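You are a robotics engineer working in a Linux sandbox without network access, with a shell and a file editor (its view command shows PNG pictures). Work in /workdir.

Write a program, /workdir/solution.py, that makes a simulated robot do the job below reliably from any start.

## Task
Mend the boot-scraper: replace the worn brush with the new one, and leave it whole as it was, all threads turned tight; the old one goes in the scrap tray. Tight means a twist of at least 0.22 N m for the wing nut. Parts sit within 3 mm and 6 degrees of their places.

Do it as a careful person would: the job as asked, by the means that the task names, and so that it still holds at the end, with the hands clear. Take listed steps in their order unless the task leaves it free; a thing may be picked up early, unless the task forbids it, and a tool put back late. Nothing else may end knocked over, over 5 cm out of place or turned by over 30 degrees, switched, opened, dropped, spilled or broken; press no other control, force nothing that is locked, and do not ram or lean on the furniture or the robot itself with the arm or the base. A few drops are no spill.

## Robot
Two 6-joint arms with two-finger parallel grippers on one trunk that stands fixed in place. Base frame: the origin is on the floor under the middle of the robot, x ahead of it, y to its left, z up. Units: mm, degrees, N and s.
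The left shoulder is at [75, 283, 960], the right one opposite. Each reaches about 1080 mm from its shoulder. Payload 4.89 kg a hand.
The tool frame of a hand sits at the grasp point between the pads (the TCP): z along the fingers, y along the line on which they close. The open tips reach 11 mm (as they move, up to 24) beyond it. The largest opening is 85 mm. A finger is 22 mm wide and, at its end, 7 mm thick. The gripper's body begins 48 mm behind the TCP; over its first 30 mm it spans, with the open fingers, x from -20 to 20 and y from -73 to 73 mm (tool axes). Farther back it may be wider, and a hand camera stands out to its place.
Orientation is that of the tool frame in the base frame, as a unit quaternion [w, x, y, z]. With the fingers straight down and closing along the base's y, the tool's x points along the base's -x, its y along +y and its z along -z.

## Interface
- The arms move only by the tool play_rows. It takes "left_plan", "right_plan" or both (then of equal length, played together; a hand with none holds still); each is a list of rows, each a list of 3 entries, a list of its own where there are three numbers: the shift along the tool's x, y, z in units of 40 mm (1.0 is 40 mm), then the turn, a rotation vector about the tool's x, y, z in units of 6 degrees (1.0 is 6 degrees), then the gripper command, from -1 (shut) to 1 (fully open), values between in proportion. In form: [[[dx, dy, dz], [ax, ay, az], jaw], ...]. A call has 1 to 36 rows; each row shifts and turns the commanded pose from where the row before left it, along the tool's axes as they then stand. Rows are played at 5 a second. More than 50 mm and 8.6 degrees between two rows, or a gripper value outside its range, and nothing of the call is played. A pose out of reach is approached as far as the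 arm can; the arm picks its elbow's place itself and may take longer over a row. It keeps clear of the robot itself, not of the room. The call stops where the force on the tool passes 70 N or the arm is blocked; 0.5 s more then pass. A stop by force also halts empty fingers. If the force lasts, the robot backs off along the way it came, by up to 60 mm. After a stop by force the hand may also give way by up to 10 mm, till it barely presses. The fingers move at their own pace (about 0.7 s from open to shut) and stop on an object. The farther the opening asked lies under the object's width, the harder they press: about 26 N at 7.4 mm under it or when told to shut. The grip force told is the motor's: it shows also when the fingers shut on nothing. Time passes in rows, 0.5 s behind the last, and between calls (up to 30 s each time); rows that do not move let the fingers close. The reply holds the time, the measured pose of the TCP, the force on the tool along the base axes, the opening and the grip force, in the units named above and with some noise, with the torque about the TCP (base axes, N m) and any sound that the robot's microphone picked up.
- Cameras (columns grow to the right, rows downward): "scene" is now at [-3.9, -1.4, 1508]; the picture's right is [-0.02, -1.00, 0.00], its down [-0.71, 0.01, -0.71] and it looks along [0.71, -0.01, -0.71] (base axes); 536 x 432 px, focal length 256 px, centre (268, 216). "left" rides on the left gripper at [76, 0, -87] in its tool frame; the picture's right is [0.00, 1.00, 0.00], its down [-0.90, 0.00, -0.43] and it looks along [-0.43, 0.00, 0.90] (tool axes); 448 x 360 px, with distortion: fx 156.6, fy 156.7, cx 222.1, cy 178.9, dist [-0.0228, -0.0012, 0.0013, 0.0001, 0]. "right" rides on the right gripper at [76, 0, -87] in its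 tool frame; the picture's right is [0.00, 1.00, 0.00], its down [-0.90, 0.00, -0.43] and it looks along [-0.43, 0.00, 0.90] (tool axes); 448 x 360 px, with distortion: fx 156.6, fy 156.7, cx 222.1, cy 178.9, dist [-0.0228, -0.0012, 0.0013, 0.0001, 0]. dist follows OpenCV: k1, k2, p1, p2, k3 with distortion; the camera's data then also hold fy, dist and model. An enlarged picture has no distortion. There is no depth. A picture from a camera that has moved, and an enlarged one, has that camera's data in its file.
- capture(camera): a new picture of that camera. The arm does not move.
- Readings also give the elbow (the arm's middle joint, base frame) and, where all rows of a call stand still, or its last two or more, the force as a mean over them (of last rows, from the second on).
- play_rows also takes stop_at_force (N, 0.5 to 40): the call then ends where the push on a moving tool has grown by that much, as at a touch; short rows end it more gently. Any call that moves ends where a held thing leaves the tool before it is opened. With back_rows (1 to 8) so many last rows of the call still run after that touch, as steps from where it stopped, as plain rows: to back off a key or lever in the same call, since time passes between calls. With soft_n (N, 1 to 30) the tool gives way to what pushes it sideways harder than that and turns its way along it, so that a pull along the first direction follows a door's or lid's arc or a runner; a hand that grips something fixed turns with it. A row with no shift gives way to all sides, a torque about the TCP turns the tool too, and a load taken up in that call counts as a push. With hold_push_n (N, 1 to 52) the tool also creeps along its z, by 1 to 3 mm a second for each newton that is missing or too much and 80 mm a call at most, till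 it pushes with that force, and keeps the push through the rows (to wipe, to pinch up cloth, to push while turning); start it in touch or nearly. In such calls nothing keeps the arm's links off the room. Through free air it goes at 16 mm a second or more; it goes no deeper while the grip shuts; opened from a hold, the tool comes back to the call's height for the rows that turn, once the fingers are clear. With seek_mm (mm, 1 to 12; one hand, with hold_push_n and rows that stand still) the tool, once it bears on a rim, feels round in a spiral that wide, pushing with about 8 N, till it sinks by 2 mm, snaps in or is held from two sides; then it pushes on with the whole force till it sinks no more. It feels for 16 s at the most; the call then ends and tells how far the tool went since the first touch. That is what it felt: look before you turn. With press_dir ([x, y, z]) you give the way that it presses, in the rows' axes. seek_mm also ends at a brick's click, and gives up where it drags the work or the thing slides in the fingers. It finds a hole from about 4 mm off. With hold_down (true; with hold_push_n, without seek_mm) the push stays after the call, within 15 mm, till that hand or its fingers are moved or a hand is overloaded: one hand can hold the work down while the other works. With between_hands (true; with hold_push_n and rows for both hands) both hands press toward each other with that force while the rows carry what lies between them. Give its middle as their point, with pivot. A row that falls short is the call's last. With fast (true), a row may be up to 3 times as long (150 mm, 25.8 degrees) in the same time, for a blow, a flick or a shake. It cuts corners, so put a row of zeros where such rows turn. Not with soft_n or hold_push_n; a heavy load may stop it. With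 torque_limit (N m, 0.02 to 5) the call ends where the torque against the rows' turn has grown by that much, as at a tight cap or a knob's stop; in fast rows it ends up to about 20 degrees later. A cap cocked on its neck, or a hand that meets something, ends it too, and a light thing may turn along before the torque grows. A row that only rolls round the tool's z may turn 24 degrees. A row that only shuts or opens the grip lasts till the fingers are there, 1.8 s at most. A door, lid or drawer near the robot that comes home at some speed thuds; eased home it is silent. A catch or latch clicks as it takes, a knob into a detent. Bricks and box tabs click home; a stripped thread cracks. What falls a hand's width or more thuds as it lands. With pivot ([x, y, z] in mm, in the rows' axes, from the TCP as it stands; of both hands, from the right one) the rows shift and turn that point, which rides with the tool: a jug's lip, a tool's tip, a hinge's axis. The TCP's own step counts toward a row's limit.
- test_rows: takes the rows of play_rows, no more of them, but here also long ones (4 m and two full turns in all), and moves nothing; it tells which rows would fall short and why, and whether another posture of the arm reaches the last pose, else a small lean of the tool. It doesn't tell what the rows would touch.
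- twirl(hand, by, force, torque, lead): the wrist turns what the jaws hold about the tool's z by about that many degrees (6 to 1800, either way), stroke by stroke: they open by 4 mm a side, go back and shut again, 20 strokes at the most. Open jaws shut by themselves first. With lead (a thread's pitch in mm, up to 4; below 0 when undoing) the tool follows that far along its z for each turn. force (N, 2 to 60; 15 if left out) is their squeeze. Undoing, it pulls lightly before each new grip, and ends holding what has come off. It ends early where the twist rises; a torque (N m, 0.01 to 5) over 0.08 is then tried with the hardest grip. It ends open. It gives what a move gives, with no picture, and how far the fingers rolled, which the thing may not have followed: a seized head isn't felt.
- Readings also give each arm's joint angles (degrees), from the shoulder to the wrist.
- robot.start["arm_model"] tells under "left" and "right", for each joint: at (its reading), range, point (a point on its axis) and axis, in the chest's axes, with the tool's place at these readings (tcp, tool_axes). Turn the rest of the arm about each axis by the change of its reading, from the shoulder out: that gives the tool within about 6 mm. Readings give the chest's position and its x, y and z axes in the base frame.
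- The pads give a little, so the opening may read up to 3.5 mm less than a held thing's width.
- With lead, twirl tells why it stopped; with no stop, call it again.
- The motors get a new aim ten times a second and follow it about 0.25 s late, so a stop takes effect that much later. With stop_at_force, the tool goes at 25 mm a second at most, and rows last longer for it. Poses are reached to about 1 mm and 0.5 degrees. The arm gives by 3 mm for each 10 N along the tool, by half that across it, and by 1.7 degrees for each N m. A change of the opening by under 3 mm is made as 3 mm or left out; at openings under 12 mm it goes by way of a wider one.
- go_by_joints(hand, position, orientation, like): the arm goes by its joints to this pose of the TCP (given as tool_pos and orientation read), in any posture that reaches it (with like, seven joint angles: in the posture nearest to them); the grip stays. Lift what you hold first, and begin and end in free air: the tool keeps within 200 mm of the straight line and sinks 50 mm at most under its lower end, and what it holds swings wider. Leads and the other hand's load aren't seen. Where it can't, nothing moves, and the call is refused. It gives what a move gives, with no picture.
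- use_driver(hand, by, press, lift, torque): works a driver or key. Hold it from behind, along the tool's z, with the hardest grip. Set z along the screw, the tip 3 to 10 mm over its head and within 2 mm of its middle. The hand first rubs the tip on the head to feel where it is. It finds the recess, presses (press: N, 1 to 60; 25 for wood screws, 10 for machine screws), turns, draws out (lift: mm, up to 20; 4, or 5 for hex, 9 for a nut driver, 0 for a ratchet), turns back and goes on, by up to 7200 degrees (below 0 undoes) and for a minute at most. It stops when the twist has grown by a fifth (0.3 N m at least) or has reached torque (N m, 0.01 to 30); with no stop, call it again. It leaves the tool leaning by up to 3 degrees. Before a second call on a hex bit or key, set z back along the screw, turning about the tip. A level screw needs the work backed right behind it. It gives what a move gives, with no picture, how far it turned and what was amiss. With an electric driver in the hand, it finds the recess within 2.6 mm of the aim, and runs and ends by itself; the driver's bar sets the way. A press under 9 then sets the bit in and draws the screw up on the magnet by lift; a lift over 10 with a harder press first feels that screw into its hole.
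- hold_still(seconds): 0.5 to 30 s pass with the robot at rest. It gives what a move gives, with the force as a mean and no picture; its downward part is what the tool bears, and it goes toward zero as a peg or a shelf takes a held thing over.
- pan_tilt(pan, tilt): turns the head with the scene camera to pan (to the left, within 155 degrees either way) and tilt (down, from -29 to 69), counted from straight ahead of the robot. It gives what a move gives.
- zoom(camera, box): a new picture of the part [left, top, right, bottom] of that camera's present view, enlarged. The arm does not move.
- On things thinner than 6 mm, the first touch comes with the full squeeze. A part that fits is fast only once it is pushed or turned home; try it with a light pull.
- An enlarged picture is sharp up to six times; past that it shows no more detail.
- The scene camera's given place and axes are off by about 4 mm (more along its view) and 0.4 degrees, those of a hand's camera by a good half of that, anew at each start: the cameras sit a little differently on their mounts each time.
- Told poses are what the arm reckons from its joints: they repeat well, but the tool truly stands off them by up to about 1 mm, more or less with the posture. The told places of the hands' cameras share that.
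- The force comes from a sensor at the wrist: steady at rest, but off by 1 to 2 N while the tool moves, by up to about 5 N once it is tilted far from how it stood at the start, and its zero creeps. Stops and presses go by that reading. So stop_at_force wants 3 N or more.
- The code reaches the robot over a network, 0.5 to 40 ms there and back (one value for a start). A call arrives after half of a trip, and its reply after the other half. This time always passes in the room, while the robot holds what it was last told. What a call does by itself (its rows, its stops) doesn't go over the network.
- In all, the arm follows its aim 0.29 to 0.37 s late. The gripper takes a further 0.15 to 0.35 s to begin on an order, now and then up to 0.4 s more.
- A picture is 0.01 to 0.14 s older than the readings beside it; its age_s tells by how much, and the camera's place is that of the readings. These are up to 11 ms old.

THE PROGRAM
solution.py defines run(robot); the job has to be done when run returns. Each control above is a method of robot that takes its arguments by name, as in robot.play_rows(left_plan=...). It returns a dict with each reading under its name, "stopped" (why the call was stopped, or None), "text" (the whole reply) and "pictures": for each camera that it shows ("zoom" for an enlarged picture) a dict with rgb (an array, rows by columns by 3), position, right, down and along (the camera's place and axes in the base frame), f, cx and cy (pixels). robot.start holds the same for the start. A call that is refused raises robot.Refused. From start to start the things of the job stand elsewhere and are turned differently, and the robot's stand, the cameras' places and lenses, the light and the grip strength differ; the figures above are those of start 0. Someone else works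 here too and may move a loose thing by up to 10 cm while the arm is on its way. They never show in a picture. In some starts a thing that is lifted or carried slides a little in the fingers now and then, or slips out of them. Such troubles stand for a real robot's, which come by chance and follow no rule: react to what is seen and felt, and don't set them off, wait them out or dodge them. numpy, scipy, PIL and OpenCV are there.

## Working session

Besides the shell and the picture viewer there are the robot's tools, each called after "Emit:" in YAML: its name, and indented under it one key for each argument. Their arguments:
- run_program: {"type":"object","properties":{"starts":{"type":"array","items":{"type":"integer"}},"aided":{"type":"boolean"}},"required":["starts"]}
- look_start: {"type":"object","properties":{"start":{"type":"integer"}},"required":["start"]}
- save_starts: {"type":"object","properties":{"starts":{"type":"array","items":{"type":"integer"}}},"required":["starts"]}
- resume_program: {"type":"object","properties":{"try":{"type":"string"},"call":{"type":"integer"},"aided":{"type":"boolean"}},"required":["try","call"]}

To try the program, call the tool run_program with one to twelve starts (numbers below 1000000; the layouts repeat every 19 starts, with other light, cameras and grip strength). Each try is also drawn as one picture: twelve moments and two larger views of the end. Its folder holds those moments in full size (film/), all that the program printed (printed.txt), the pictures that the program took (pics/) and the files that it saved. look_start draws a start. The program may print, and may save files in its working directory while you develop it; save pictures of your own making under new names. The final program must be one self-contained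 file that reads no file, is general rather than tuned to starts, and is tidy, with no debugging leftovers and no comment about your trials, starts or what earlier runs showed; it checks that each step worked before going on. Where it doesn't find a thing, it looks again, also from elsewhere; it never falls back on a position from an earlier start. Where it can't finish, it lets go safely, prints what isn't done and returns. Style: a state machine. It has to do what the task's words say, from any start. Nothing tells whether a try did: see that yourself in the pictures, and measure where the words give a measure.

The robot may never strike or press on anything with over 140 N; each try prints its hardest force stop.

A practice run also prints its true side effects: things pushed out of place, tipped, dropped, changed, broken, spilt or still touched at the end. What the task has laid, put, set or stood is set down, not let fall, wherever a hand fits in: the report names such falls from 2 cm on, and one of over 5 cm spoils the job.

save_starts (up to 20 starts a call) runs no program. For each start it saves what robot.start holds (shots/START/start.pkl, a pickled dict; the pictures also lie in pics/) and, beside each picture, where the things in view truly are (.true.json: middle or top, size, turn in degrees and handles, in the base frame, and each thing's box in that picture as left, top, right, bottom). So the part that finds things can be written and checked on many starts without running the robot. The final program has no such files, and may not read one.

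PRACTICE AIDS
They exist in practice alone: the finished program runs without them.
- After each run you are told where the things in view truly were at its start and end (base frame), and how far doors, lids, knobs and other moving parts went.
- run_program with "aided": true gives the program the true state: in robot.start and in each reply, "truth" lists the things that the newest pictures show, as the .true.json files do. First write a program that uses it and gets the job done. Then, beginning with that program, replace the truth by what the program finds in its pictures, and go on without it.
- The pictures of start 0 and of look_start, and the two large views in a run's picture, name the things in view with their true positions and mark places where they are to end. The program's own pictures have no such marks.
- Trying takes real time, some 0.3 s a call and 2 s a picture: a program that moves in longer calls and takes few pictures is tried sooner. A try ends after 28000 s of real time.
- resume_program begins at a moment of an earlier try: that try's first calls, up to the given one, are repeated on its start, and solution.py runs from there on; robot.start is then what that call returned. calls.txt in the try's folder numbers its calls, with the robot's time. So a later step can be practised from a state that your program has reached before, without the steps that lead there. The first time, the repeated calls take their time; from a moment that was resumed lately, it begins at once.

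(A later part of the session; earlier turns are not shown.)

```bash
cd /workdir && sed -n 331,625p src/h_job.py
```

```text
                print(f"give_up: {trouble}")
        print("Not done: " + "; ".join(f"{part.name} to the {goal}" for part, goal in self.agenda))

    def finish(self):
        for arm in self.arms:
            self.rest(arm)
        print("Done: the new brush is in, both wing nuts are tight and the worn brush is in the scrap tray.")

    # ---- helpers of the states

    def hold(self, part, in_hand):
        part.arm.held, part.arm.tallest = part, STUD_TOP
        part.where, part.in_hand, part.tufts = "hand", in_hand, None

    def take(self, part, tool, in_hand, width):
        """Brings the open fingers down round the part and shuts them. If that fails, the part counts as lost."""
        if part.where != "seat":
            part.where = "lost"
        if part.arm.feel(tool, 10, 5) and np.linalg.norm(part.arm.tool[:3, 3] - tool[:3, 3]) > 2.5:
            raise Trouble(f"the fingers met something beside the {part.name}")
        part.arm.shut_on(width, part.name)
        self.hold(part, in_hand)

    def set_down(self, part, place, where):
        """Lowers the part to its place by feel. One that is askew may touch down early."""
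        arm = part.arm
        for height, force, step in ((45, 6, 5), (8, 6, 5), (-14, part.kind.press, 1)):
            if height > 0 and part.where == "hand":
                self.look_at_load(part)
            if arm.feel(shifted(place, z=height) @ inverse(part.in_hand), force, step):
                if height > (10 if part.where == "askew" else 0):
                    raise Trouble(f"something is in the way of the {part.name}")
                part.at, part.parking = place, None
                return self.let_go(part, where)
        raise Trouble(f"the {part.name} did not come down on its place")

    def let_go(self, part, where):
        arm = part.arm
        opening = part.grip.opening if part.where == "askew" else min(part.kind.opening, arm.width + RELEASE)
        arm.held, part.where = None, where
        arm.grip(opening)
        arm.move(arm.within_reach(shifted(arm.tool, *min(part.kind.hover, WAY_OUT) * way_out(arm.tool))), 25)

    def turned_for(self, part, place, yaw):
        """Of the like ways in which the held part can lie at the place, the one with the hand nearest to `yaw`."""
        ways = [place @ upright((0, 0, 0), turn) for turn in range(0, 360, part.period)]
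        return min(ways, key=lambda way: abs(wrap(yaw_of(way @ inverse(part.in_hand) @ DOWN) - yaw)))

    def over_seat(self, part, height):
        """The tool that holds the part in line with its seat, with its foot at the height."""
        return self.turned_for(part, at_height(self.seat(part), height), part.hand_yaw) @ inverse(part.in_hand)

    def slide(self, part, height):
        """Takes the held part along its studs to a height, and levels it on the way whenever it has tipped."""
        arm = part.arm
        for _ in range(8):
            now = arm.tool @ part.in_hand
            if np.abs(part.feet() - height).max() < 2.5:
                return
            level = self.turned_for(part, at_height(levelled(part.at), now[2, 3]), yaw_of(arm.tool @ DOWN))
            if tilt_of(now) > 1.5:
                arm.move(level @ inverse(part.in_hand))
            arm.feel(shifted(level, z=np.clip(height - now[2, 3], -45, 45)) @ inverse(part.in_hand), 10, 4)
            self.look_at_load(part)
        raise Trouble(f"the {part.name} sticks on a stud")

    def hides_stud(self, part):
        """Whether the part lies on the work, in the way of a look at where it is to go."""
        return self.goal == "seat" and part.corners()[:, 2].max() > STUD_SHOULDER and not self.on_a_stud(part)

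    def grip_for(self, part, at, relief=None):
        """The usual grip on the part at a pose, as the tool in the part's axes; None if that cannot be taken.

        It is as upright as the arm's reach allows, there and over the part's seat.
        """
        arm, kind = part.arm, part.kind
        if tilt_of(at) > 10:
            return None
        lift, relief = STUD_TOP + 9, relief or self.relief(part)
        yaws = sorted(kind.grip_yaws, key=lambda yaw: abs(wrap(yaw_of(at) + yaw - 20 * arm.sign)))
        for lean, yaw in itertools.product(kind.leans, yaws):
            grip = hand_pose(kind.grip_height, yaw, lean)
            places = [at, at_height(at, lift)]
            if self.goal == "seat" and kind is not NUT:
                seat = at_height(self.seat(part), lift)
                places.append(seat if kind is BLOCK else seat @ upright((0, 0, 0), 90 + 90 * arm.sign - yaw))
            if all(arm.reaches(place @ grip) for place in places) and (
                    distance(at, self.seat(part)) < 5 or arm.fits(at @ grip, kind.opening, relief)):
                return grip
        return None

    def usual_parking(self, part):
        x, y = part.kind.parking
        return self.scraper.at @ upright((x, y * part.arm.sign, 0), yaw_of(part.seat))

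    def find_place(self, part, grips):
        """Chooses one of the grips (None is the usual one) and where to set the part down; tells whether it could."""
        for plan in [None] if self.goal == "tray" else self.bench_plans(part):
            for part.grip in grips:
                part.parking = self.parking_for(part, plan, part.grip) if plan else self.place_in_tray(part, part.grip)
                if part.parking is not None:
                    return True
        return False

    def place_in_tray(self, part, grip):
        """The worn brush's pose in the tray for a makeshift grip: upright, or else on another face."""
        relief = self.relief(part)
        for roll, yaw in itertools.product((0, 90, -90, 180), (0, 180)):
            at = self.tray.at @ upright((0, 0, 0), yaw) @ pose(turn=(roll, 0, 0)) @ pose(-part.shape.centre)
            at = shifted(at, z=TRAY_FLOOR - apply(at, part.shape.corners)[:, 2].min())
            if tilt_of(at @ inverse(grip.in_hand) @ DOWN) < 45 and self.can_let_go(part.arm, at, grip, relief):
                return at
        return None

    def bench_plans(self, part):
        """Maps of the bench round the part's usual parking place, each adding a view from elsewhere."""
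        arm, wish, plan = part.arm, self.usual_parking(part)[:3, 3], None
        vacated = placed(part.shape.solids, part.at, 8) if part.where in ("astray", "bench") else []
        for aside in ((0, 0), (-140, 0), (-30, -230 * arm.sign), (-30, 100 * arm.sign)):
            tool = arm.tool if arm.held else hand_pose(150 + part.shape.radius)
            arm.travel(arm.aimed_at(at_height(tool, max(arm.safe_height(), tool[2, 3])), wish, 40, aside))
            plan, before = Plan(arm.look(), wish[:2], (240, 420), 2.5), plan
            plan.mark_bare(vacated, before)
            yield plan

    def parking_for(self, part, plan, grip):
        """The part's pose at the bare place nearest to its usual one, for the usual or a makeshift grip.

        What has to go on its side first is laid in front of the scraper, with its top toward the robot.
        """
        arm, relief, wish = part.arm, self.relief(part), self.usual_parking(part)
        ways, room = [upright((0, 0, 0), yaw_of(wish))], part.kind.room
        if grip:
            lying, room = way_down(part, grip)[0], room + 8
            if lying is None:
                return None
            ways = sorted((upright((0, 0, 0), yaw) @ lying for yaw in range(0, 360, 20)),
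                          key=lambda way: abs(arm.twist(pose(wish[:3, 3]) @ way @ inverse(grip.in_hand))))
            if 50 < tilt_of(lying) < 150:
                wish = self.scraper.at @ pose((-145, 120 * arm.sign, 0))
                ways = [way for way in ways if way[:2, 2] @ (-0.7, -0.7 * arm.sign) > 0.7]
        spots = np.array([(self.scraper.at[0, 3] + x, wish[1, 3] + y, 0)
                          for x in range(-150, 31, 5) for y in range(-400, 401, 5)])
        spots = spots[np.argsort(np.linalg.norm(spots - wish[:3, 3], axis=1))]
        wide = self.relief(part, int(room) | 1)
        outlines = [apply(way, part.shape.points[::max(1, len(part.shape.points) // 200)]) for way in ways]
        bare = np.stack([(plan.room(spots[:, None] + outline).min(1) >= room) &
                         (wide.clearance(spots[:, None] + outline + UP).min(1) >= 0) for outline in outlines], 1)
        for spot, way in thinned(np.argwhere(bare), 600):
            at = pose(spots[spot]) @ ways[way]
            if grip and not self.can_let_go(arm, at, grip, relief):
                continue
            if part.kind is NUT and not (grip or arm.fits(at @ hand_pose(HUB_GRIP_HEIGHT), HUB_WIDTH + RELEASE, wide)):
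                continue
            if part.kind is BLOCK and self.new.where == "bench" and distance(at, self.new.at) < 113:
                continue
            if tilt_of(at) > 50 or self.grip_for(part, at_height(levelled(at), 0), relief) is not None:
                return at
        return None

    def can_let_go(self, arm, at, grip, relief):
        """Whether the hand gets a part in that grip to the pose, and has room to open there."""
        tool, start = at @ inverse(grip.in_hand), at_height(grip.tool, 170)
        fits = arm.comes_and_goes(tool) and arm.fits(shifted(tool, z=3), grip.opening, relief)
        if not fits or self.overreach(arm, tool):
            return False
        way = map(arm.within_reach, arm.way_to(at_height(tool, 170), 60, start=start))
        return max(self.overreach(arm, step) for step in way) <= self.overreach(arm, start) + 5

    def carry(self, part, goal):
        """Takes a nut or side brush to over the goal, no higher than it has to be.

        It leaves and nears its stud along the line of the studs, where a fall would not take it off the bench.
        """
        arm, relief, seat = part.arm, self.relief(part, 9), self.seat(part)
        gate = apply(self.scraper.at, (0, arm.sign * GATE, 0)) - (goal @ part.in_hand)[:3, 3]
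        by_gate = (distance(arm.tool, seat) < 30) != (distance(goal, seat) < 30)

        def height_for(stop):
            points = np.vstack([hand_shape(round(arm.width)).points, apply(part.in_hand, part.shape.points)])
            way = [at_height(tool, 0) for tool in (arm.tool, *arm.way_to(stop, 8))]
            return max(8 + max(-relief.clearance(apply(tool, points)).min() for tool in way),
                       LOWEST_CARRY - (way[-1] @ part.in_hand)[2, 3])

        for stop in [shifted(goal, *gate)] * by_gate + [goal]:
            if abs(height_for(stop) - arm.tool[2, 3]) > 2:
                arm.convey(at_height(arm.tool, height_for(stop)))
                self.look_at_load(part)
                arm.rise(height_for(stop))
            arm.convey(at_height(stop, height_for(stop)))

    def swing(self, part):
        """Takes the new brush into line with the studs; it is turned clear of whatever stands behind them."""
        arm, tool = part.arm, self.over_seat(part, STUD_TOP + 9)
        arm.rise()
        self.look_at_load(part)
        arm.rise()
        if distance(arm.tool, tool) > 30:
            arm.convey(arm.within_reach(shifted(arm.tool, x=tool[0, 3] - 10 - arm.tool[0, 3])))
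            arm.convey(arm.within_reach(at_point(tool, arm.tool[:3, 3])))

    def over(self, thing, height):
        return at_point(DOWN, (*thing.at[:2, 3], height))

    def sight_part(self, part):
        """Measures a part on its seat or elsewhere; one that is not where it should be counts as lost."""
        arm, seated = part.arm, part.where == "seat"

        def look():
            part.at = self.seat(part) if seated else part.at
            grip = self.grip_for(part, part.at)
            grip = hand_pose(part.kind.grip_height, part.kind.grip_yaws[0]) if grip is None else grip
            return self.look_at(part, arm, lambda: shifted(part.at @ grip, z=part.kind.hover))

        if seated and part.kind is BRUSH:
            self.sight_studs(part)
            part.at = self.seat(part)
        elif seated:
            self.sight(self.scraper, arm, look)
            self.note_stud(part.stud, part.at)
        elif not look():
            part.where = "lost"
            raise Trouble(f"the {part.name} is not where it was left")

    def sight_studs(self, part):
        """Measures the part's stud or studs, with the hand turned as it is for putting the part on."""
        arm = part.arm
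        tool = at_height(self.over_seat(part, 0) if arm.held else hand_pose(0, part.hand_yaw), arm.safe_height())
        self.sight(self.scraper, arm,
                   lambda: self.look_at_stud(part.stud, arm, tool) if part.stud else self.look_at_studs(arm, tool))

    def sight_tray(self):
        tray, arm = self.tray, self.arm
        self.sight(tray, arm, lambda: self.look_at(tray, arm, lambda: self.over(tray, 230), reach=14))

    def tray_place(self):
        """Where the worn brush is to lie; the tray is measured again past it, before the brush is turned."""
        part, arm, tray = self.part, self.arm, self.tray

        def over_tray():
            tool = shifted(arm.tool, *(tray.at[:2, 3] - (arm.tool @ part.in_hand)[:2, 3]))
            rim = apply(tray.at, tray.shape.edges[:, :3])
            return arm.best_view([shifted(tool, y=aside) for aside in (0, -90, 90)], rim)

        arm.rise()
        self.sight(tray, arm, lambda: self.look_at(tray, arm, over_tray, reach=14))
        return self.turned_for(part, at_height(tray.at, TRAY_FLOOR), 0)

    def sight_nut(self, nut):
        """Measures a nut on its stud, by way of the side brush under it."""
        arm, block = nut.arm, self.blocks[nut.stud]

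        def look():
            block.at = self.seat(block)
            tool = arm.tool if distance(arm.tool, block.at) < 20 else self.over(block, 0)
            return self.look_at(block, arm, lambda: at_point(tool, (*block.at[:2, 3], 160)))

        self.sight(self.scraper, arm, look)
        start = at_height(block.at, BLOCK_TOP + 3)
        view = arm.look(apply(start, nut.shape.corners), 10)
        nut.at, matched = measure(nut.shape, start, view, (2.5, 2.5, 3.5, 0, 0, 90))
        if matched < EDGE_MATCH:
            nut.where = "lost"
            raise Trouble(f"the {nut.name} is not on its stud")
        self.note_stud(nut.stud, nut.at)

    def hub_grip(self, nut):
        """The tool across the nut's hub, turned so that the wrist has most of a half turn to give."""
        way = 1 if self.goal == "seat" else -1
        tools = [nut.at @ hand_pose(HUB_GRIP_HEIGHT, yaw) for yaw in (0, 180)]
        return max((tool for tool in tools if abs(nut.arm.twist(tool)) <= WRIST_TURN),
                   key=lambda tool: way * nut.arm.twist(tool))

    def take_hub(self, nut):
        """Opens, turns back and grips the nut's hub; returns the stroke that the wrist then has to give."""
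        arm, hub = nut.arm, self.hub_grip(nut)
        arm.grip(HUB_OPENING)
        back = arm.twist(arm.tool) - arm.twist(hub)
        arm.play(arm.rows_along(arm.way_to(hub @ pose(turn=(0, 0, -back)), 10)) + arm.roll_rows(back))
        arm.shut_on(HUB_WIDTH, nut.name)
        way = 1 if self.goal == "seat" else -1
        return way * min(180, WRIST_TURN + way * arm.twist(hub))

    def note_turn(self, nut, angle):
        height = max(nut.at[2, 3] - THREAD_PITCH * angle / 360, BLOCK_TOP)
        nut.at = at_height(nut.at @ upright((0, 0, 0), -angle), height)


def run(robot):
    job = Job(robot)
    job.run(job.survey)
```

```bash
cd /workdir && cat src/a_geom.py src/b_models.py
```

```text
"""Mends a boot-scraper: the worn brush is exchanged for the new one.

Units are mm, degrees, N and N m. Poses are 4 x 4 matrices along the axes of the robot's base,
with heights counted from the top of the bench.
"""
import functools
import itertools
from dataclasses import dataclass

import cv2
import numpy as np
from scipy import ndimage
from scipy.optimize import minimize
from scipy.spatial import ConvexHull
from scipy.spatial.transform import Rotation

BENCH_HEIGHT = 740.0        # nominal; each hand measures it by touch
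PLATE_TOP = 12.0
BOARD_THICKNESS = 18.0
BLOCK_HEIGHT = 70.0
BLOCK_TOP = PLATE_TOP + BOARD_THICKNESS + BLOCK_HEIGHT
STUD_TOP = 106.5
STUD_SHOULDER = 96.2        # where the thread gives way to the thicker shank
STUD_OFFSET = 105.0
THREAD_PITCH = 1.25
TRAY_FLOOR = 4.0


class Trouble(Exception):
    """A step did not go as it was meant to."""


# ---------------------------------------------------------------- poses

UP = np.array([0.0, 0.0, 1.0])
DOWN = np.diag([-1.0, 1.0, -1.0, 1.0])


def pose(position=(0, 0, 0), turn=(0, 0, 0)):
    """A pose from a position and a rotation vector."""
    matrix = np.eye(4)
    matrix[:3, :3] = cv2.Rodrigues(np.radians(np.asarray(turn, float)))[0]
    matrix[:3, 3] = position
    return matrix


def upright(position, yaw):
    return pose(position, (0, 0, yaw))


def hand_pose(height, yaw=0.0, lean=0.0):
    """The tool over a thing's origin, fingers down. A positive lean lifts the hand's camera."""
    return upright((0, 0, height), yaw) @ pose(turn=(0, lean, 0)) @ DOWN


def tipping(direction, toward):
    """The least turn that takes one unit vector to another, as its axis and its angle."""
    axis = np.cross(direction, toward)
    return axis / max(np.linalg.norm(axis), 1e-9), np.degrees(np.arccos(np.clip(np.dot(direction, toward), -1, 1)))


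def levelled(matrix):
    return upright(matrix[:3, 3], yaw_of(matrix))


def nudge(delta):
    return pose(delta[:3], delta[3:6])


def inverse(matrix):
    return np.linalg.inv(matrix)


def apply(matrix, points):
    return np.asarray(points, float) @ matrix[:3, :3].T + matrix[:3, 3]


def shifted(matrix, x=0.0, y=0.0, z=0.0):
    """The pose moved along the base's axes."""
    return pose((x, y, z)) @ matrix


def at_height(matrix, height):
    return shifted(matrix, z=height - matrix[2, 3])


def at_point(matrix, point):
    """The pose moved to a point; given only x and y, it keeps its height."""
    return shifted(matrix, *(point - matrix[:len(point), 3]))


def turn_of(matrix):
    return np.degrees(Rotation.from_matrix(matrix[:3, :3]).as_rotvec())


def yaw_of(matrix):
    return np.degrees(np.arctan2(matrix[1, 0] - matrix[0, 1], matrix[0, 0] + matrix[1, 1]))


def tilt_of(matrix):
    return np.degrees(np.arccos(np.clip(matrix[2, 2], -1, 1)))


def wrap(angle, period=360.0):
    return (angle + period / 2) % period - period / 2


def distance(a, b):
    """The level distance between two poses."""
    return float(np.hypot(*(a[:2, 3] - b[:2, 3])))


def angle_between(a, b):
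    return float(np.linalg.norm(turn_of(inverse(a) @ b)))


def thinned(items, most):
    """The first of the items, and ever fewer of the later ones."""
    return items if len(items) <= most else items[np.unique(np.geomspace(1, len(items), most).astype(int)) - 1]


# ---------------------------------------------------------------- shapes of the things

class Shape:
    """Convex solids of known colours, with samples on their edges, their surfaces and their tops.

    An edge sample is a point, a tangent and, where it shows only as an outline, the surface's normal.
    A surface sample is a point, its normal and the index of its solid.
    """

    def __init__(self, spacing):
        self.spacing = spacing
        self.solids, self.hulls, self.colours, self.patches = [], [], [], []
        self.corners = np.zeros((0, 3))
        self.edges = np.zeros((0, 9))
        self.surface = np.zeros((0, 7))

    def centre(self):
        return (self.corners.min(0) + self.corners.max(0)) / 2

    def radius(self):
        return np.linalg.norm(self.corners - self.centre, axis=1).max()

    def points(self):
        return np.vstack([self.corners, self.surface[:, :3]])

    def girths(self):
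        """How far it reaches from each of its axes."""
        squares = (self.corners - self.centre) ** 2
        return np.sqrt((squares.sum(1, keepdims=True) - squares).max(0))

    def solid(self, colour, corners):
        hull = ConvexHull(corners)
        triangles = hull.points[hull.simplices]
        areas = np.linalg.norm(np.cross(*np.diff(triangles, axis=1).swapaxes(0, 1)), axis=1).cumsum() / 2
        faces = np.searchsorted(areas, np.arange(0, areas[-1] - 1e-6, (1.5 * self.spacing) ** 2), "right")
        points = (triangles[faces] * RANDOM.dirichlet((1, 1, 1), len(faces))[..., None]).sum(1)
        samples = np.column_stack([points, hull.equations[faces, :3], np.full(len(faces), len(self.solids))])
        planes = np.unique(hull.equations.round(6), axis=0)
        self.surface = np.vstack([self.surface[gap(self.surface[:, :3], [planes]) > 0.1],
                                  samples[gap(points, self.solids) > 0.1]])
        self.solids.append(planes)
        self.colours.append(colour)
        self.hulls.append(hull.points[np.sort(hull.vertices)])
        self.corners = np.vstack(self.hulls)

    def line(self, a, b, normal=(0, 0, 0)):
        a, b = np.asarray(a, float), np.asarray(b, float)
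        length = np.linalg.norm(b - a)
        count = max(1, int(length / self.spacing))
        points = a + np.outer((np.arange(count) + 0.5) / count, b - a)
        rest = np.tile(np.concatenate([(b - a) / length, normal]), (count, 1))
        self.edges = np.vstack([self.edges, np.hstack([points, rest])])

    def circle(self, centre, radius):
        points = centre + radius * SPOKES
        self.edges = np.vstack([self.edges, np.hstack([points, np.cross([0, 0, 1], SPOKES), 0 * SPOKES])])
        return points

    def barrel(self, radius, z0, z1):
        for spoke in SPOKES:
            self.line(radius * spoke + (0, 0, z0), radius * spoke + (0, 0, z1), spoke)

    def prism(self, colour, outline, y0, y1, edged=True):
        """An outline in x and z, drawn out along y."""
        near, far = ([(x, y, z) for x, z in outline] for y in (y0, y1))
        self.solid(colour, near + far)
        for i in range(len(outline) if edged else 0):
            self.line(near[i - 1], near[i])
            self.line(far[i - 1], far[i])
            self.line(near[i], far[i])

    def box(self, colour, x, y, z, edged=True):
        self.prism(colour, [(x[0], z[0]), (x[1], z[0]), (x[1], z[1]), (x[0], z[1])], *y, edged)

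    def rim(self, x, y, z, rounding):
        """The straight parts of a level rectangle with rounded corners."""
        for side in (0, 1):
            self.line((x[side], y[0] + rounding, z), (x[side], y[1] - rounding, z))
            self.line((x[0] + rounding, y[side], z), (x[1] - rounding, y[side], z))

    def patch(self, colour, x, y, z, hollow=None):
        """A level rectangle of one colour, or a band of width `hollow` along its border."""
        grid = np.array(list(itertools.product(
            *(np.linspace(lo, hi, int((hi - lo) / self.spacing) + 2) for lo, hi in (x, y)), [z])))
        if hollow:
            inside = np.minimum(grid[:, :2] - (x[0], y[0]), (x[1], y[1]) - grid[:, :2]).min(1)
            grid = grid[inside <= hollow]
        self.patches.append((colour, grid))


RANDOM = np.random.default_rng(0)
SPOKES = np.array([(np.cos(angle), np.sin(angle), 0.0) for angle in np.radians(np.arange(0, 360, 15))])


def nut_shape():
    """The wings lie along x."""
    shape = Shape(1.2)
    rings = [shape.circle((0, 0, height), radius) for height, radius in ((0, 8.0), (9.4, 8.0), (10.2, 7.3))]
    shape.solid("gold", np.vstack(rings))
    shape.circle((0, 0, 10.2), 4.3)
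    shape.circle((0, 0, 0), 4.3)
    shape.barrel(8.0, 0, 9.4)
    wing = [(6, 0), (19.6, 10.5), (20, 19.4), (17.2, 22), (12, 22), (6.1, 10.2)]
    for sign in (1, -1):
        shape.prism("gold", [(sign * x, z) for x, z in wing], -2.05, 2.05)
    return shape


def block_shape():
    """A side brush; its bristles point along x."""
    shape = Shape(3.0)
    shape.box("wood", (-20, 20), (-27, 27), (0, BLOCK_HEIGHT))
    shape.box("red", (20, 43), (-24, 24), (27, 66), edged=False)
    shape.circle((0, 0, BLOCK_HEIGHT), 5.0)
    shape.circle((0, 0, 0), 5.0)
    return shape


def brush_shape(board, bristles):
    """It lies along x."""
    shape = Shape(4.0)
    shape.box(board, (-125, 125), (-27, 27), (0, BOARD_THICKNESS))
    shape.box(bristles, (-78, 78), (-27, 27), (BOARD_THICKNESS, 42), edged=False)
    for sign in (1, -1):
        shape.circle((sign * STUD_OFFSET, 0, BOARD_THICKNESS), 5.0)
        shape.patch(board, sorted((sign * 84, sign * 122)), (-24, 24), BOARD_THICKNESS)
    shape.patch(bristles, (-72, 72), (-22, 22), 36)
    shape.patch("bench", (-143, 143), (-45, 45), 0, hollow=13)
    return shape


def scraper_shape():
    """The studs stand on y, and the blade runs along them at negative x."""
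    shape = Shape(5.0)
    shape.solid("dark", [(x, y, z) + 25 * spoke for x in (-61, 34) for y in (-120, 120) for z in (0, PLATE_TOP)
                         for spoke in SPOKES[::2]])
    shape.box("dark", (-60, -56), (-125, 125), (PLATE_TOP, 53), edged=False)
    for sign in (1, -1):
        shape.box("dark", (-31, 31), (sign * 127, sign * 135), (PLATE_TOP, 62), edged=False)
        shape.box("dark", (-4, 4), sign * STUD_OFFSET + np.array([-4, 4]), (PLATE_TOP, STUD_TOP), edged=False)
    shape.rim((-86, 59), (-145, 145), PLATE_TOP / 2, 25)
    shape.patch("dark", (-83, 56), (-142, 142), PLATE_TOP, hollow=14)
    shape.patch("bench", (-104, 77), (-163, 163), 0, hollow=14)
    return shape


def tray_shape():
    """It lies along x."""
    shape = Shape(5.0)
    shape.box("brown", (-150, 150), (-55, 55), (0, TRAY_FLOOR), edged=False)
    for sign in (1, -1):
        shape.box("brown", (-150, 150), (sign * 51, sign * 55), (TRAY_FLOOR, 30), edged=False)
        shape.box("brown", (sign * 146, sign * 150), (-51, 51), (TRAY_FLOOR, 30), edged=False)
    shape.rim((-150, 150), (-55, 55), 30, 15)
    shape.patch("brown", (-146, 146), (-51, 51), 30, hollow=18)
    shape.patch("bench", (-168, 168), (-73, 73), 0, hollow=14)
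    return shape


def stud_shape():
    """The threaded tip; the origin is on its top."""
    shape = Shape(1.0)
    length = STUD_TOP - STUD_SHOULDER
    rings = [shape.circle((0, 0, -depth), radius) for depth, radius in ((0, 3.0), (1, 4.0), (length, 4.0))]
    shape.solid("white", np.vstack(rings))
    shape.barrel(4.0, -length, -1)
    return shape


@functools.cache
def hand_shape(opening):
    """The gripper, in the tool's axes."""
    shape, half, tip = Shape(4.0), opening / 2, fingertip_reach(opening)
    for sign in (1, -1):
        shape.box("dark", (-11, 11), (sign * half, sign * (half + 7.5)), (tip - 38, tip), edged=False)
        link = [(half + 2, tip - 32), (half + 16, tip - 32), (half + 33, tip - 48), (60, -85), (5, -85)]
        shape.solid("dark", [(x, sign * y, z) for y, z in link for x in (-20, 20)])
    shape.box("dark", (-38, 38), (-45, 45), (-120, -66), edged=False)
    return shape


def fingertip_reach(opening):
    """How far the fingertips stand beyond the tool's origin."""
    return float(np.interp(opening, (0, 16, 32, 54, 70, 85), (24, 24, 23.2, 19.7, 16, 11)))


def gap(points, solids):
    """How far each point is from the nearest of the solids, at the least; below zero inside."""
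    gaps = np.full(points.shape[:-1], np.inf)
    for planes in solids:
        gaps = np.minimum(gaps, (points @ planes[:, :3].T + planes[:, 3]).max(-1))
    return gaps


def first_hit(starts, ends, planes):
    """At what share of its length each line enters the solid; infinite where it does not."""
    start = starts @ planes[:, :3].T + planes[:, 3] + 0.12
    rate = (ends - starts) @ planes[:, :3].T
    rate[np.abs(rate) < 1e-9] = 1e-9
    crossing = -start / rate
    enter = np.where(rate < 0, crossing, 0).max(-1).clip(0)
    leave = np.where(rate > 0, crossing, 1).min(-1).clip(None, 1)
    return np.where(enter < leave, enter, np.inf)


def hidden(points, eye, solids):
    """Which points have one of the solids between them and the eye."""
    covered = np.zeros(len(points), bool)
    for planes in solids:
        covered |= first_hit(points, eye, planes) < 1
    return covered


def placed(solids, at, swell=0.0):
    """The solids' planes, carried to a pose and moved outward by `swell`."""
    return [planes @ inverse(at) - (0, 0, 0, swell) for planes in solids]
```

```bash
cd /workdir && cat src/e_arm.py; cat dev/t29.py dev/t30.py dev/t31.py dev/replay.py dev/common.py dev/drop.py dev/build.py
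```

```text
# ---------------------------------------------------------------- the arms

OPEN = 85.0
ARM_LENGTH, WRIST_OFFSET, WRIST_LINK, HAND_LENGTH = 817.0, 134.0, 100.0, 242.0
CAMERA_MIDDLE, CAMERA_RADIUS = (76, 0, -95), 36.0
WRIST_TURN = 165.0          # either way from the arm's plane
TRAVEL_HEIGHT = 150.0       # of an empty hand over the scraper
WAY_OUT = 70.0              # of the open fingers from a part
MOST_SLIDE = 35.0           # of a part between the fingers, before it falls


def way_out(tool):
    """The steepest way up along the pads."""
    way = UP - tool[2, 1] * tool[:3, 1]
    return way / np.linalg.norm(way)


class Arm:
    """One arm with its gripper and camera."""

    def __init__(self, robot, side):
        self.robot, self.side = robot, side
        self.sign = 1 if side == "left" else -1
        self.shoulder = np.add(robot.start["chest position"], robot.start["arm_model"][side]["point"][0])
        self.reading = robot.start
        self.lead = np.eye(4)
        self.opening = OPEN
        self.bench = BENCH_HEIGHT
        self.mount = np.zeros(6)
        self.calibrated = False
        self.resting = False
        self.held = None
        self.tallest = STUD_TOP
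        self.side_limit = np.inf
        self.lens = View(robot.start["pictures"][side], self.bench, self.mount)
        self.lens.told = inverse(self.tool) @ self.lens.told

    def read(self, name):
        return np.array(self.reading[f"{self.side}_{name}"], float)

    @property
    def tool(self):
        tool = pose(self.read("tool_pos") - (0, 0, self.bench))
        tool[:3, :3] = Rotation.from_quat(np.roll(self.read("orientation"), -1)).as_matrix()
        return tool

    @property
    def aim(self):
        """The commanded pose. The tool follows it in steps of about a millimetre and half a degree."""
        return self.tool @ self.lead

    @property
    def width(self):
        return float(self.read("grip_width"))

    # reach

    def wrist(self, tool):
        """The wrist as seen from the shoulder, and the bearing of the arm's plane."""
        wrist = apply(tool, (0, 0, -HAND_LENGTH)) + (0, 0, self.bench) - self.shoulder
        aside = np.arcsin(min(WRIST_OFFSET / np.hypot(*wrist[:2]), 1.0))
        return wrist, np.degrees(np.arctan2(wrist[1], wrist[0]) + self.sign * aside)

    def wrist_link(self, tool):
        """The direction from the forearm's end to the wrist."""
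        link = np.cross(tool[:3, 2], upright((0, 0, 0), self.wrist(tool)[1])[:3, 1])
        return link / np.linalg.norm(link)

    def spare_reach(self, tool):
        wrist, bearing = self.wrist(tool)
        forearm_end = wrist - WRIST_LINK * self.wrist_link(tool)
        return ARM_LENGTH - np.hypot(forearm_end @ upright((0, 0, 0), bearing)[:3, 0], forearm_end[2])

    def stands_out(self, tool):
        return any(self.sign * middle[1] + radius > self.side_limit for middle, radius in self.joints(tool))

    def within_reach(self, tool):
        """The pose, drawn in from the side limit and toward the shoulder as far as needed."""
        while self.stands_out(tool):
            tool = shifted(tool, y=-5 * self.sign)
        while self.spare_reach(tool) < 6:
            wrist = self.wrist(tool)[0]
            tool = shifted(tool, *(-3 * wrist[:2] / np.hypot(*wrist[:2])))
        return tool

    def twist(self, tool):
        """How far the hand is turned from the arm's plane."""
        x, y, _ = self.wrist_link(tool) @ tool[:3, :3]
        return np.degrees(np.arctan2(-y, -x))

    def reaches(self, tool):
        return self.spare_reach(tool) > 8 and abs(self.twist(tool)) < WRIST_TURN and not self.stands_out(tool)

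    def comes_and_goes(self, tool):
        """Whether the hand reaches the pose, and gets away from it both upward and along the pads."""
        return all(self.reaches(shifted(tool, *WAY_OUT * way)) for way in (0 * UP, UP, way_out(tool)))

    def joints(self, tool):
        """Balls round the camera, the wrist's joints and the forearm, as middles and radii."""
        wrist = apply(tool, (0, 0, -HAND_LENGTH))
        knuckle = wrist - WRIST_LINK * self.wrist_link(tool)
        aside = self.sign * WRIST_OFFSET * upright((0, 0, 0), self.wrist(tool)[1])[:3, 1]
        forearm = np.linspace(knuckle + aside, self.shoulder - (0, 0, self.bench), 9)[:4]
        return [(apply(tool, CAMERA_MIDDLE), CAMERA_RADIUS), (apply(tool, (0, 0, -160)), 46.0),
                *((middle, 55.0) for middle in (wrist, knuckle, *forearm))]

    def fits(self, tool, opening, relief):
        """Whether the arm is clear of the known things with the hand at the pose."""
        return (relief.clearance(apply(tool, hand_shape(opening).points)).min() > 0 and
                all(middle[2] - radius > relief.highest(middle, radius) for middle, radius in self.joints(tool)))

    # rows

    def row(self, shift=(0, 0, 0), turn=(0, 0, 0)):
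        return [[float(mm) / 40 for mm in shift], [float(angle) / 6 for angle in turn], 2 * self.opening / OPEN - 1]

    def way_to(self, goal, step, least=1, start=None):
        """Poses along a straight line; the hand turns the way that its wrist allows."""
        ends = []
        for tool in (self.aim if start is None else start, goal):
            yaw = self.wrist(tool)[1] + self.twist(tool)
            ends.append(np.array([*tool[:3, 3], *turn_of(upright((0, 0, 0), -yaw) @ tool @ DOWN), yaw]))
        change = ends[1] - ends[0]
        needed = max(np.linalg.norm(change[:3]) / step, (np.linalg.norm(change[3:6]) + abs(change[6])) / 8, least)
        return [upright(point[:3], point[6]) @ pose(turn=point[3:6]) @ DOWN
                for point in np.linspace(*ends, int(np.ceil(needed)) + 1)[1:]]

    def reachable_way(self, goal, step):
        """The straight way, bent toward the shoulder where it leaves the arm's reach."""
        stops = [self.aim, *map(self.within_reach, self.way_to(goal, step)[:-1]), goal]
        return [tool for a, b in zip(stops, stops[1:]) for tool in self.way_to(b, step + 5, start=a)]

    def rows_along(self, way):
        moves = [inverse(a) @ b for a, b in zip([self.aim, *way], way)]
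        return [self.row(move[:3, 3], turn_of(move)) for move in moves]

    def roll_rows(self, angle, step=22.5, pitch=0.0):
        """Rows that roll the hand; a positive angle drives a right-hand thread in."""
        count = int(np.ceil(abs(angle) / step - 1e-6))
        return [self.row((0, 0, pitch * angle / 360 / count), (0, 0, angle / count)) for _ in range(count)]

    def play(self, rows, pressing=False, **options):
        """Plays rows; tells whether the stop asked for in the options ended them.

        Unless the hand ends `pressing` on something, the aim is known to lie close by the tool.
        """
        self.resting = False
        for first in range(0, len(rows), 36):
            batch, aim = rows[first:first + 36], self.aim
            self.reading = self.robot.play_rows(**{f"{self.side}_plan": batch}, **options)
            stopped = self.reading["stopped"]
            for shift, turn, _ in batch:
                aim = aim @ pose(np.multiply(shift, 40), np.multiply(turn, 6))
            self.lead = np.eye(4) if stopped or "hold_push_n" in options else inverse(self.tool) @ aim
            if not pressing:
                self.lead = pose(0.7 * self.lead[:3, 3].clip(-1, 1), 0.7 * turn_of(self.lead).clip(-0.5, 0.5))
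            if self.held and (self.width < 6 or "left the tool" in (stopped or "")):
                part, self.held = self.held, None
                part.at, part.where = self.tool @ part.in_hand, "lost"
                raise Trouble(f"the {part.name} left the fingers")
            if stopped and not options:
                raise Trouble(f"the {self.side} arm was stopped: {stopped}")
            if stopped:
                return True
        return False

    # moves

    def move(self, goal, step=40.0):
        """Moves to the goal through free air, and lets the arm settle."""
        self.play(self.rows_along(self.reachable_way(goal, step)) + [self.row()])
        if np.linalg.norm(self.tool[:3, 3] - goal[:3, 3]) > 10:
            raise Trouble(f"the {self.side} hand did not get to its goal")

    def convey(self, goal):
        """Moves to the goal; with a load, slowly enough to stop at a touch."""
        if not self.held:
            self.move(goal)
        elif self.feel(goal, 4.5 + np.linalg.norm(goal[2, :3] - self.tool[2, :3]) * 6, 15):
            raise Trouble(f"something is in the way of the {self.held.name}")

    def feel(self, goal, force, step=1.0):
        """Moves slowly toward the goal; tells whether it met that force on the way."""
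        return self.play(self.rows_along(self.reachable_way(goal, step)), stop_at_force=force)

    def wiggle(self, goal, radius):
        """Creeps to the goal, stepping aside and back in eight directions on the way."""
        way = self.way_to(goal, 1.0, 32)
        asides = radius * SPOKES[9 * (np.arange(len(way)) // 4) % 24] * (np.arange(len(way)) % 4 < 2)[:, None]
        self.play(self.rows_along([shifted(tool, *aside) for tool, aside in zip(way, asides)]), pressing=True)

    def safe_height(self, tool=None):
        """The height at which the hand, turned like the tool, passes over the work with its load."""
        points = hand_shape(round(self.width)).corners
        if self.held:
            points = np.vstack([points, apply(self.held.in_hand, self.held.shape.corners)])
        depth = -(points @ (self.tool if tool is None else tool)[2, :3]).min()
        if self.held:
            return self.tallest + depth + (8 if self.held.where == "hand" else MOST_SLIDE)
        return max(self.tallest + depth + 20, TRAVEL_HEIGHT)

    def rise(self, height=None):
        height = height or self.safe_height()
        if self.tool[2, 3] < height - 3:
            self.convey(self.within_reach(at_height(self.tool, height)))

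    def travel(self, goal):
        """Goes to the goal, over the top of the work unless it is close by."""
        if distance(self.tool, goal) > 25 or angle_between(self.tool, goal) > 20:
            height = max(self.safe_height(tool) for tool in [self.tool, *self.way_to(goal, 40)])
            self.rise(height)
            if goal[2, 3] < height - 3:
                self.convey(self.within_reach(at_height(goal, height)))
        self.convey(goal)

    def grip(self, opening):
        if opening != self.opening:
            self.opening = opening
            self.play([self.row()])

    def shut_on(self, width, name):
        self.grip(0.0)
        if abs(self.width - width) > 4:
            raise Trouble(f"the fingers did not get the {name}")

    def wring(self, angle):
        """Rolls the hand a little further in, and tells the torque with which it is then held back."""
        self.play(self.roll_rows(angle) + [self.row()] * 3, pressing=True)
        return -float(self.read("ft_torque") @ self.tool[:3, 2])

    # camera

    def blockers(self, tool, load):
        """The solids that hide things from the camera."""
        solids = placed(hand_shape(round(self.width)).solids, tool, 1.2)
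        return solids + (placed(load.shape.solids, tool @ load.in_hand) if load else [])

    def best_view(self, tools, points):
        """The first of the poses from which the camera sees nearly as many of the points as from any."""
        self.lens.blockers = self.blockers(np.eye(4), self.held)
        shares = np.array([self.lens.sees(apply(inverse(tool), points)).mean() for tool in tools])
        return tools[np.argmax(shares >= 0.85 * shares.max())]

    def look(self, points=None, margin=0.0, past_load=True):
        """A picture: the whole view, or enlarged round the points. Its camera is placed by the tool's reading."""
        if points is None:
            picture = self.robot.capture(camera=self.side)["pictures"][self.side]
        else:
            box = self.lens.box_round(apply(inverse(self.tool), points), margin)
            picture = self.robot.zoom(camera=self.side, box=box)["pictures"]["zoom"]
        view = View(picture, self.bench, self.mount, self.blockers(self.tool, past_load and self.held))
        view.told[:3, 3] += (self.tool - view.told @ inverse(self.lens.told))[:3, 3]
        return view

    def aimed_at(self, tool, point, ahead, aside=(0, 0)):
        """The pose shifted so that the camera has the point that far ahead of it, then by `aside`."""
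        camera = (tool @ self.lens.camera())[:2, 3]
        backward = tool[:2, 0] / np.hypot(*tool[:2, 0])
        return self.within_reach(shifted(tool, *(point[:2] + ahead * backward + aside[:2] - camera)))


import sys; sys.path.insert(0,'/workdir/dev')
from replay import *
n,call=sys.argv[1],int(sys.argv[2]); j=job_at(n,call); p=j.part; arm=p.arm; pm=picmap(n)
def view(k):
    v=View(load(pm[k]),arm.bench,arm.mount); v.blockers=placed(hand_shape(85).solids,v.told@inverse(arm.lens.told),1.2); return v
ks=[k for k in sorted(pm) if k>call][:3]; views=[view(k) for k in ks]; rel=j.relief(p,1); clues=[Clues(v,p.shape,rel) for v in views]
mid=np.array([*p.middle()[:2],60]); print(ks,mid)
for _ in range(3): print([(ps(a),round(q,2)) for a,q in likely_poses(p.shape,clues,rel,mid,np.array([230,230,60]))[:2]])
rows=[np.hstack([v.rgb[...,::-1] for v in views]),np.hstack([cv2.resize(((c.layers[0]+1)*127).astype(np.float32),tuple(v.size),interpolation=0)[...,None].repeat(3,2) for c,v in zip(clues,views)])]
cv2.imwrite('pics/m.png',np.vstack(rows))
for v in views:
    px=v.pixels(p.middle()).astype(int); odds=colour_odds(v,0.5,np.array([[200,200]])); 
    print(px, v.rgb[px[1]-2:px[1]+3,px[0]-2:px[0]+3].mean((0,1)).round())
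"""collect nut searches with a known answer"""
import sys,re; sys.path.insert(0,'/workdir/dev')
from replay import *
cases=[]
for d in sorted(glob.glob('runs/02[1-9]_start*')):
    n=os.path.basename(d)
    if not os.path.exists(d+'/dev.pkl'): continue
    st=[(m[0],int(m[1]),m[2]) for m in re.findall(r'STATE (\w+) call (\d+) t\S+ (.*?) cpu',open(d+'/log.txt').read())]
    for i,(s,c,w) in enumerate(st):
        if s=='search':
            if i+1<len(st) and st[i+1][0]=='choose':
                try: j=job_at(n,st[i+1][1]); name=w.split('>')[0]; p=[q for q in j.parts if q.name==name][0]; cases.append((n,c,st[i+1][1],name,p.at))
                except Exception as e: print(n,c,repr(e))
            else:
                j=job_at(n,c); cases.append((n,c,None,j.part.name,j.part.at))
pickle.dump(cases,open('dev/searches.pkl','wb')); print(len(cases),sum('nut' in c[3] for c in cases))
import sys,re; sys.path.insert(0,'/workdir/dev')
from replay import *
cases=[c for c in pickle.load(open('dev/searches.pkl','rb')) if 'nut' in c[3]]
S=nut_shape(); allt=[]; ims=[]
for n,c,e,name,at in cases:
    j=job_at(n,c); arm=j.arm; pm=picmap(n); ks=[k for k in sorted(pm) if k>c and (e is None or k<=e)]
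    ks=ks[:3] if e is None else ks[-6:]
    for k in ks:
        v=View(load(pm[k]),arm.bench,arm.mount); v.blockers=placed(hand_shape(85).solids,v.told@inverse(arm.lens.told),1.2)
        pts=apply(at,S.surface[:,:3]); nr=S.surface[:,3:6]@at[:3,:3].T; s=v.eye()-pts; s/=np.linalg.norm(s,axis=1)[:,None]
        ok=((nr*s).sum(1)>0.5)&v.sees(pts)&~hidden(S.surface[:,:3],apply(inverse(at),v.eye()),S.solids)
        for o,a in j.relief(j.part).known: ok&=~hidden(pts,v.eye(),placed(o.solids,a))
        if ok.sum()<20: continue
        sc=v.focal[0]/v.eye()[2]
        logs=np.log(cv2.GaussianBlur(v.rgb,(0,0),max(.6,.72*sc))+6); tones=np.stack([logs[...,0]-logs[...,1],logs[...,2]-logs[...,1],logs[...,1]],-1)
        f=tones.reshape(-1,3); g=f[(f[:,0]<-.03)&(f[:,1]<-.03)&(f[:,2]>3.7)]
        tones-=np.median(g,0) if len(g)>80 else (-.2,-.2,4.7)
        t=sample(tones,v.pixels(pts[ok])); allt.append((n,k,sc,t[RANDOM.integers(len(t),size=40)]))
pickle.dump(allt,open('dev/nuttones.pkl','wb'))
T=np.vstack([a[3] for a in allt]); print(len(allt))
for lo in np.arange(-2,1.2,.25):
    t=T[(T[:,2]>=lo)&(T[:,2]<lo+.25)]
    if len(t)>10: print('%.2f n%5d'%(lo,len(t)),'RG',np.percentile(t[:,0],[10,50,90]),'BG',np.percentile(t[:,1],[10,50,90]))
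import sys; sys.path.insert(0,'/workdir/dev')
from mock import *
import zlib,types
def job_at(n,call):
    sn=pickle.loads(pickle.load(open(rundir(n)+'/dev.pkl','rb'))['snaps'][call])
    j=Job(types.SimpleNamespace(start=pickle.loads(zlib.decompress(sn['start']))))
    things=[j.scraper,j.tray,j.worn,j.new,*j.blocks.values(),*j.nuts.values()]
    for t,d in zip(things,sn['things']):
        t.__dict__.update(d)
        if d.get('gripd'): t.grip=Grip(**d['gripd'])
    for a,d in zip(j.arms,sn['arms']):
        a.mount[:]=d.pop('mount'); h=d.pop('held'); a.held=None if h is None else things[h]; a.__dict__.update(d)
    for a in j.arms: a.side_limit=a.sign*j.scraper.at[1,3]+SIDE_ROOM if j.scraper.at is not None else np.inf
    j.agenda=j.agenda[len(j.agenda)-sn['left']:]; return j
def plan_at(j,n,pic):
    v=View(load(picmap(n)[pic]),j.arm.bench,j.arm.mount); v.blockers=placed(hand_shape(85).solids,v.told@inverse(j.arm.lens.told),1.2)
    p=Plan(v,j.usual_parking(j.part)[:2,3],(240,420),2.5); p.mark_bare(placed(j.part.shape.solids,j.part.at,8)); return p
def ps(at): return f"{at[:3,3].round()} yaw {yaw_of(at):.0f} tilt {tilt_of(at):.0f}"
import sys,glob,json,time,pickle; sys.path.insert(0,'/workdir/dev')
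from vis import load
from PIL import Image
exec(''.join(open(f).read() for f in sorted(glob.glob('/workdir/src/*.py'))))
np.set_printoptions(precision=2,suppress=True,linewidth=200)
def overlay(view,items,k=2,text=None):
    im=cv2.resize(view.rgb.astype(np.uint8),None,fx=k,fy=k,interpolation=cv2.INTER_CUBIC)
    for shape,at in items:
        pts,_=visible_edges(shape,at,view)
        for p in view.pixels(apply(at,pts)): cv2.circle(im,(int(((p[0]+.5)*k-.5)*16),int(((p[1]+.5)*k-.5)*16)),int(10*max(k,1.4)),(0,255,255),-1,cv2.LINE_AA,4)
    if text: cv2.putText(im,text,(3,14),0,.45,(255,255,0),1,cv2.LINE_AA)
    return im
def sheet(ims,cols,out='/workdir/pics/m.png'):
    h=max(i.shape[0] for i in ims); w=max(i.shape[1] for i in ims)
    W=np.zeros((h*((len(ims)+cols-1)//cols),w*cols,3),np.uint8)
    for k,i in enumerate(ims): W[(k//cols)*h:(k//cols)*h+i.shape[0],(k%cols)*w:(k%cols)*w+i.shape[1]]=i
    Image.fromarray(W).save(out)
import os
def rundir(n): return glob.glob(f'/workdir/runs/{n}*')[0]
def picmap(n):
    d=rundir(n); calls=[int(l.split()[0]) for l in open(d+'/calls.txt') if l.split() and l.split()[-1] in('zoom','capture')]
    pics=sorted((f for f in glob.glob(d+'/pics/*.png') if not os.path.basename(f).startswith('000')),key=lambda f:int(os.path.basename(f).split('_')[0]))
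    return dict(zip(calls[len(calls)-len(pics):],pics))
def fits(n): return pickle.load(open(rundir(n)+'/dev.pkl','rb'))['fits']
def view_of(n,f):
    v=View(load(picmap(n)[f['pic']]),740,f['mount'].copy(),f['blockers']); v.told=f['told'].copy(); return v
SHAPES=lambda: dict(nut=nut_shape(),block=block_shape(),dark=brush_shape('grey','dark'),gold=brush_shape('wood','gold'),worn=brush_shape('grey','dark'),straw=brush_shape('wood','gold'),scraper=scraper_shape(),tray=tray_shape(),stud=stud_shape())

# ---- dev: made drops. DROPS: {(part name, goal): path length}
import random
_play0 = Arm.play
_DROP = dict(path=0.0, part=None)
def _play(arm, rows, pressing=False, **options):
    job = _DEV['job']
    if arm.held is not _DROP['part']: _DROP.update(part=arm.held, path=0.0)
    key = arm.held and (arm.held.name, job.goal)
    if key in DROPS and arm.held.where == 'hand' and 'hold_push_n' not in options:
        for k, row in enumerate(rows):
            step = 40 * np.linalg.norm(row[0])
            if _DROP['path'] + step >= DROPS[key]:
                share = (DROPS[key] - _DROP['path']) / step; del DROPS[key]
                held, arm.held = arm.held, None
                _play0(arm, (rows[:k] + [[[share * v for v in row[0]], [share * v for v in row[1]], row[2]]]), pressing, **options)
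                arm.grip(min(85, arm.width + 22)); print(f"DROP {key} at {_p(arm.tool @ held.in_hand)}")
                held.at, held.where = arm.tool @ held.in_hand, "lost"
                raise Trouble(f"the {held.name} left the fingers")
            _DROP['path'] += step
    return _play0(arm, rows, pressing, **options)
Arm.play = _play
_init0 = Job.__init__
def _init(s, r):
    _init0(s, r); _DEV['job'] = s
    if not RESUME:
        seed = int(abs(_DEV_seed(r)) * 10); plan_drops(random.Random(seed + SALT))
    print('DROPS', {k[0] + '>' + k[1]: round(v) for k, v in DROPS.items()})
def _DEV_seed(r): return r.start['left_tool_pos'][0] + 7 * r.start['right_tool_pos'][1]
Job.__init__ = _init
DROPS = {}
SALT = 5
def plan_drops(r):
    nuts = [(f'{s} wing nut', g) for s in ('left', 'right') for g in ('bench', 'seat')]
    rest = [(f'{s} side brush', g) for s in ('left', 'right') for g in ('bench', 'seat')] + [('worn brush', 'tray'), ('new brush', 'seat')]
    for k in nuts + r.sample(rest[:4], 1):
        DROPS[k] = r.uniform(*{'nut': {'bench': (60, 270), 'seat': (20, 240)}, 'ush': {'bench': (60, 290), 'seat': (30, 230), 'tray': (70, 480)}}[k[0][-3:]][k[1]]) if k[0] != 'new brush' else r.uniform(40, 420)
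import sys,glob,pickle,base64,re
src=''.join(open(f).read() for f in sorted(glob.glob('/workdir/src/*.py')))
a=dict(x.split('=',1) for x in sys.argv[1:] if '=' in x)
if 'final' not in sys.argv:
    body=src.split('# ---- states')[1].split('# ---- helpers')[0]
    states=re.findall(r'    def (\w+)\(self\)',body)
    res=None
    if 'resume' in a:
        d,c=a['resume'].split(':'); f=glob.glob(f'/workdir/runs/{d}*/**/dev.pkl',recursive=True)[0]
        res=base64.b64encode(pickle.load(open(f,'rb'))['snaps'][int(c)]).decode()
    src+=open('/workdir/dev/tail.py').read()+f'\nSTATES={states!r}\nRESUME={res!r}\nSTOP={a.get("stop")}\n'
    if 'extra' in a: src+=open(a['extra']).read()
open('/workdir/solution.py','w').write(src); compile(src,'s','exec'); print(len(src.split('\n')),'lines')
```

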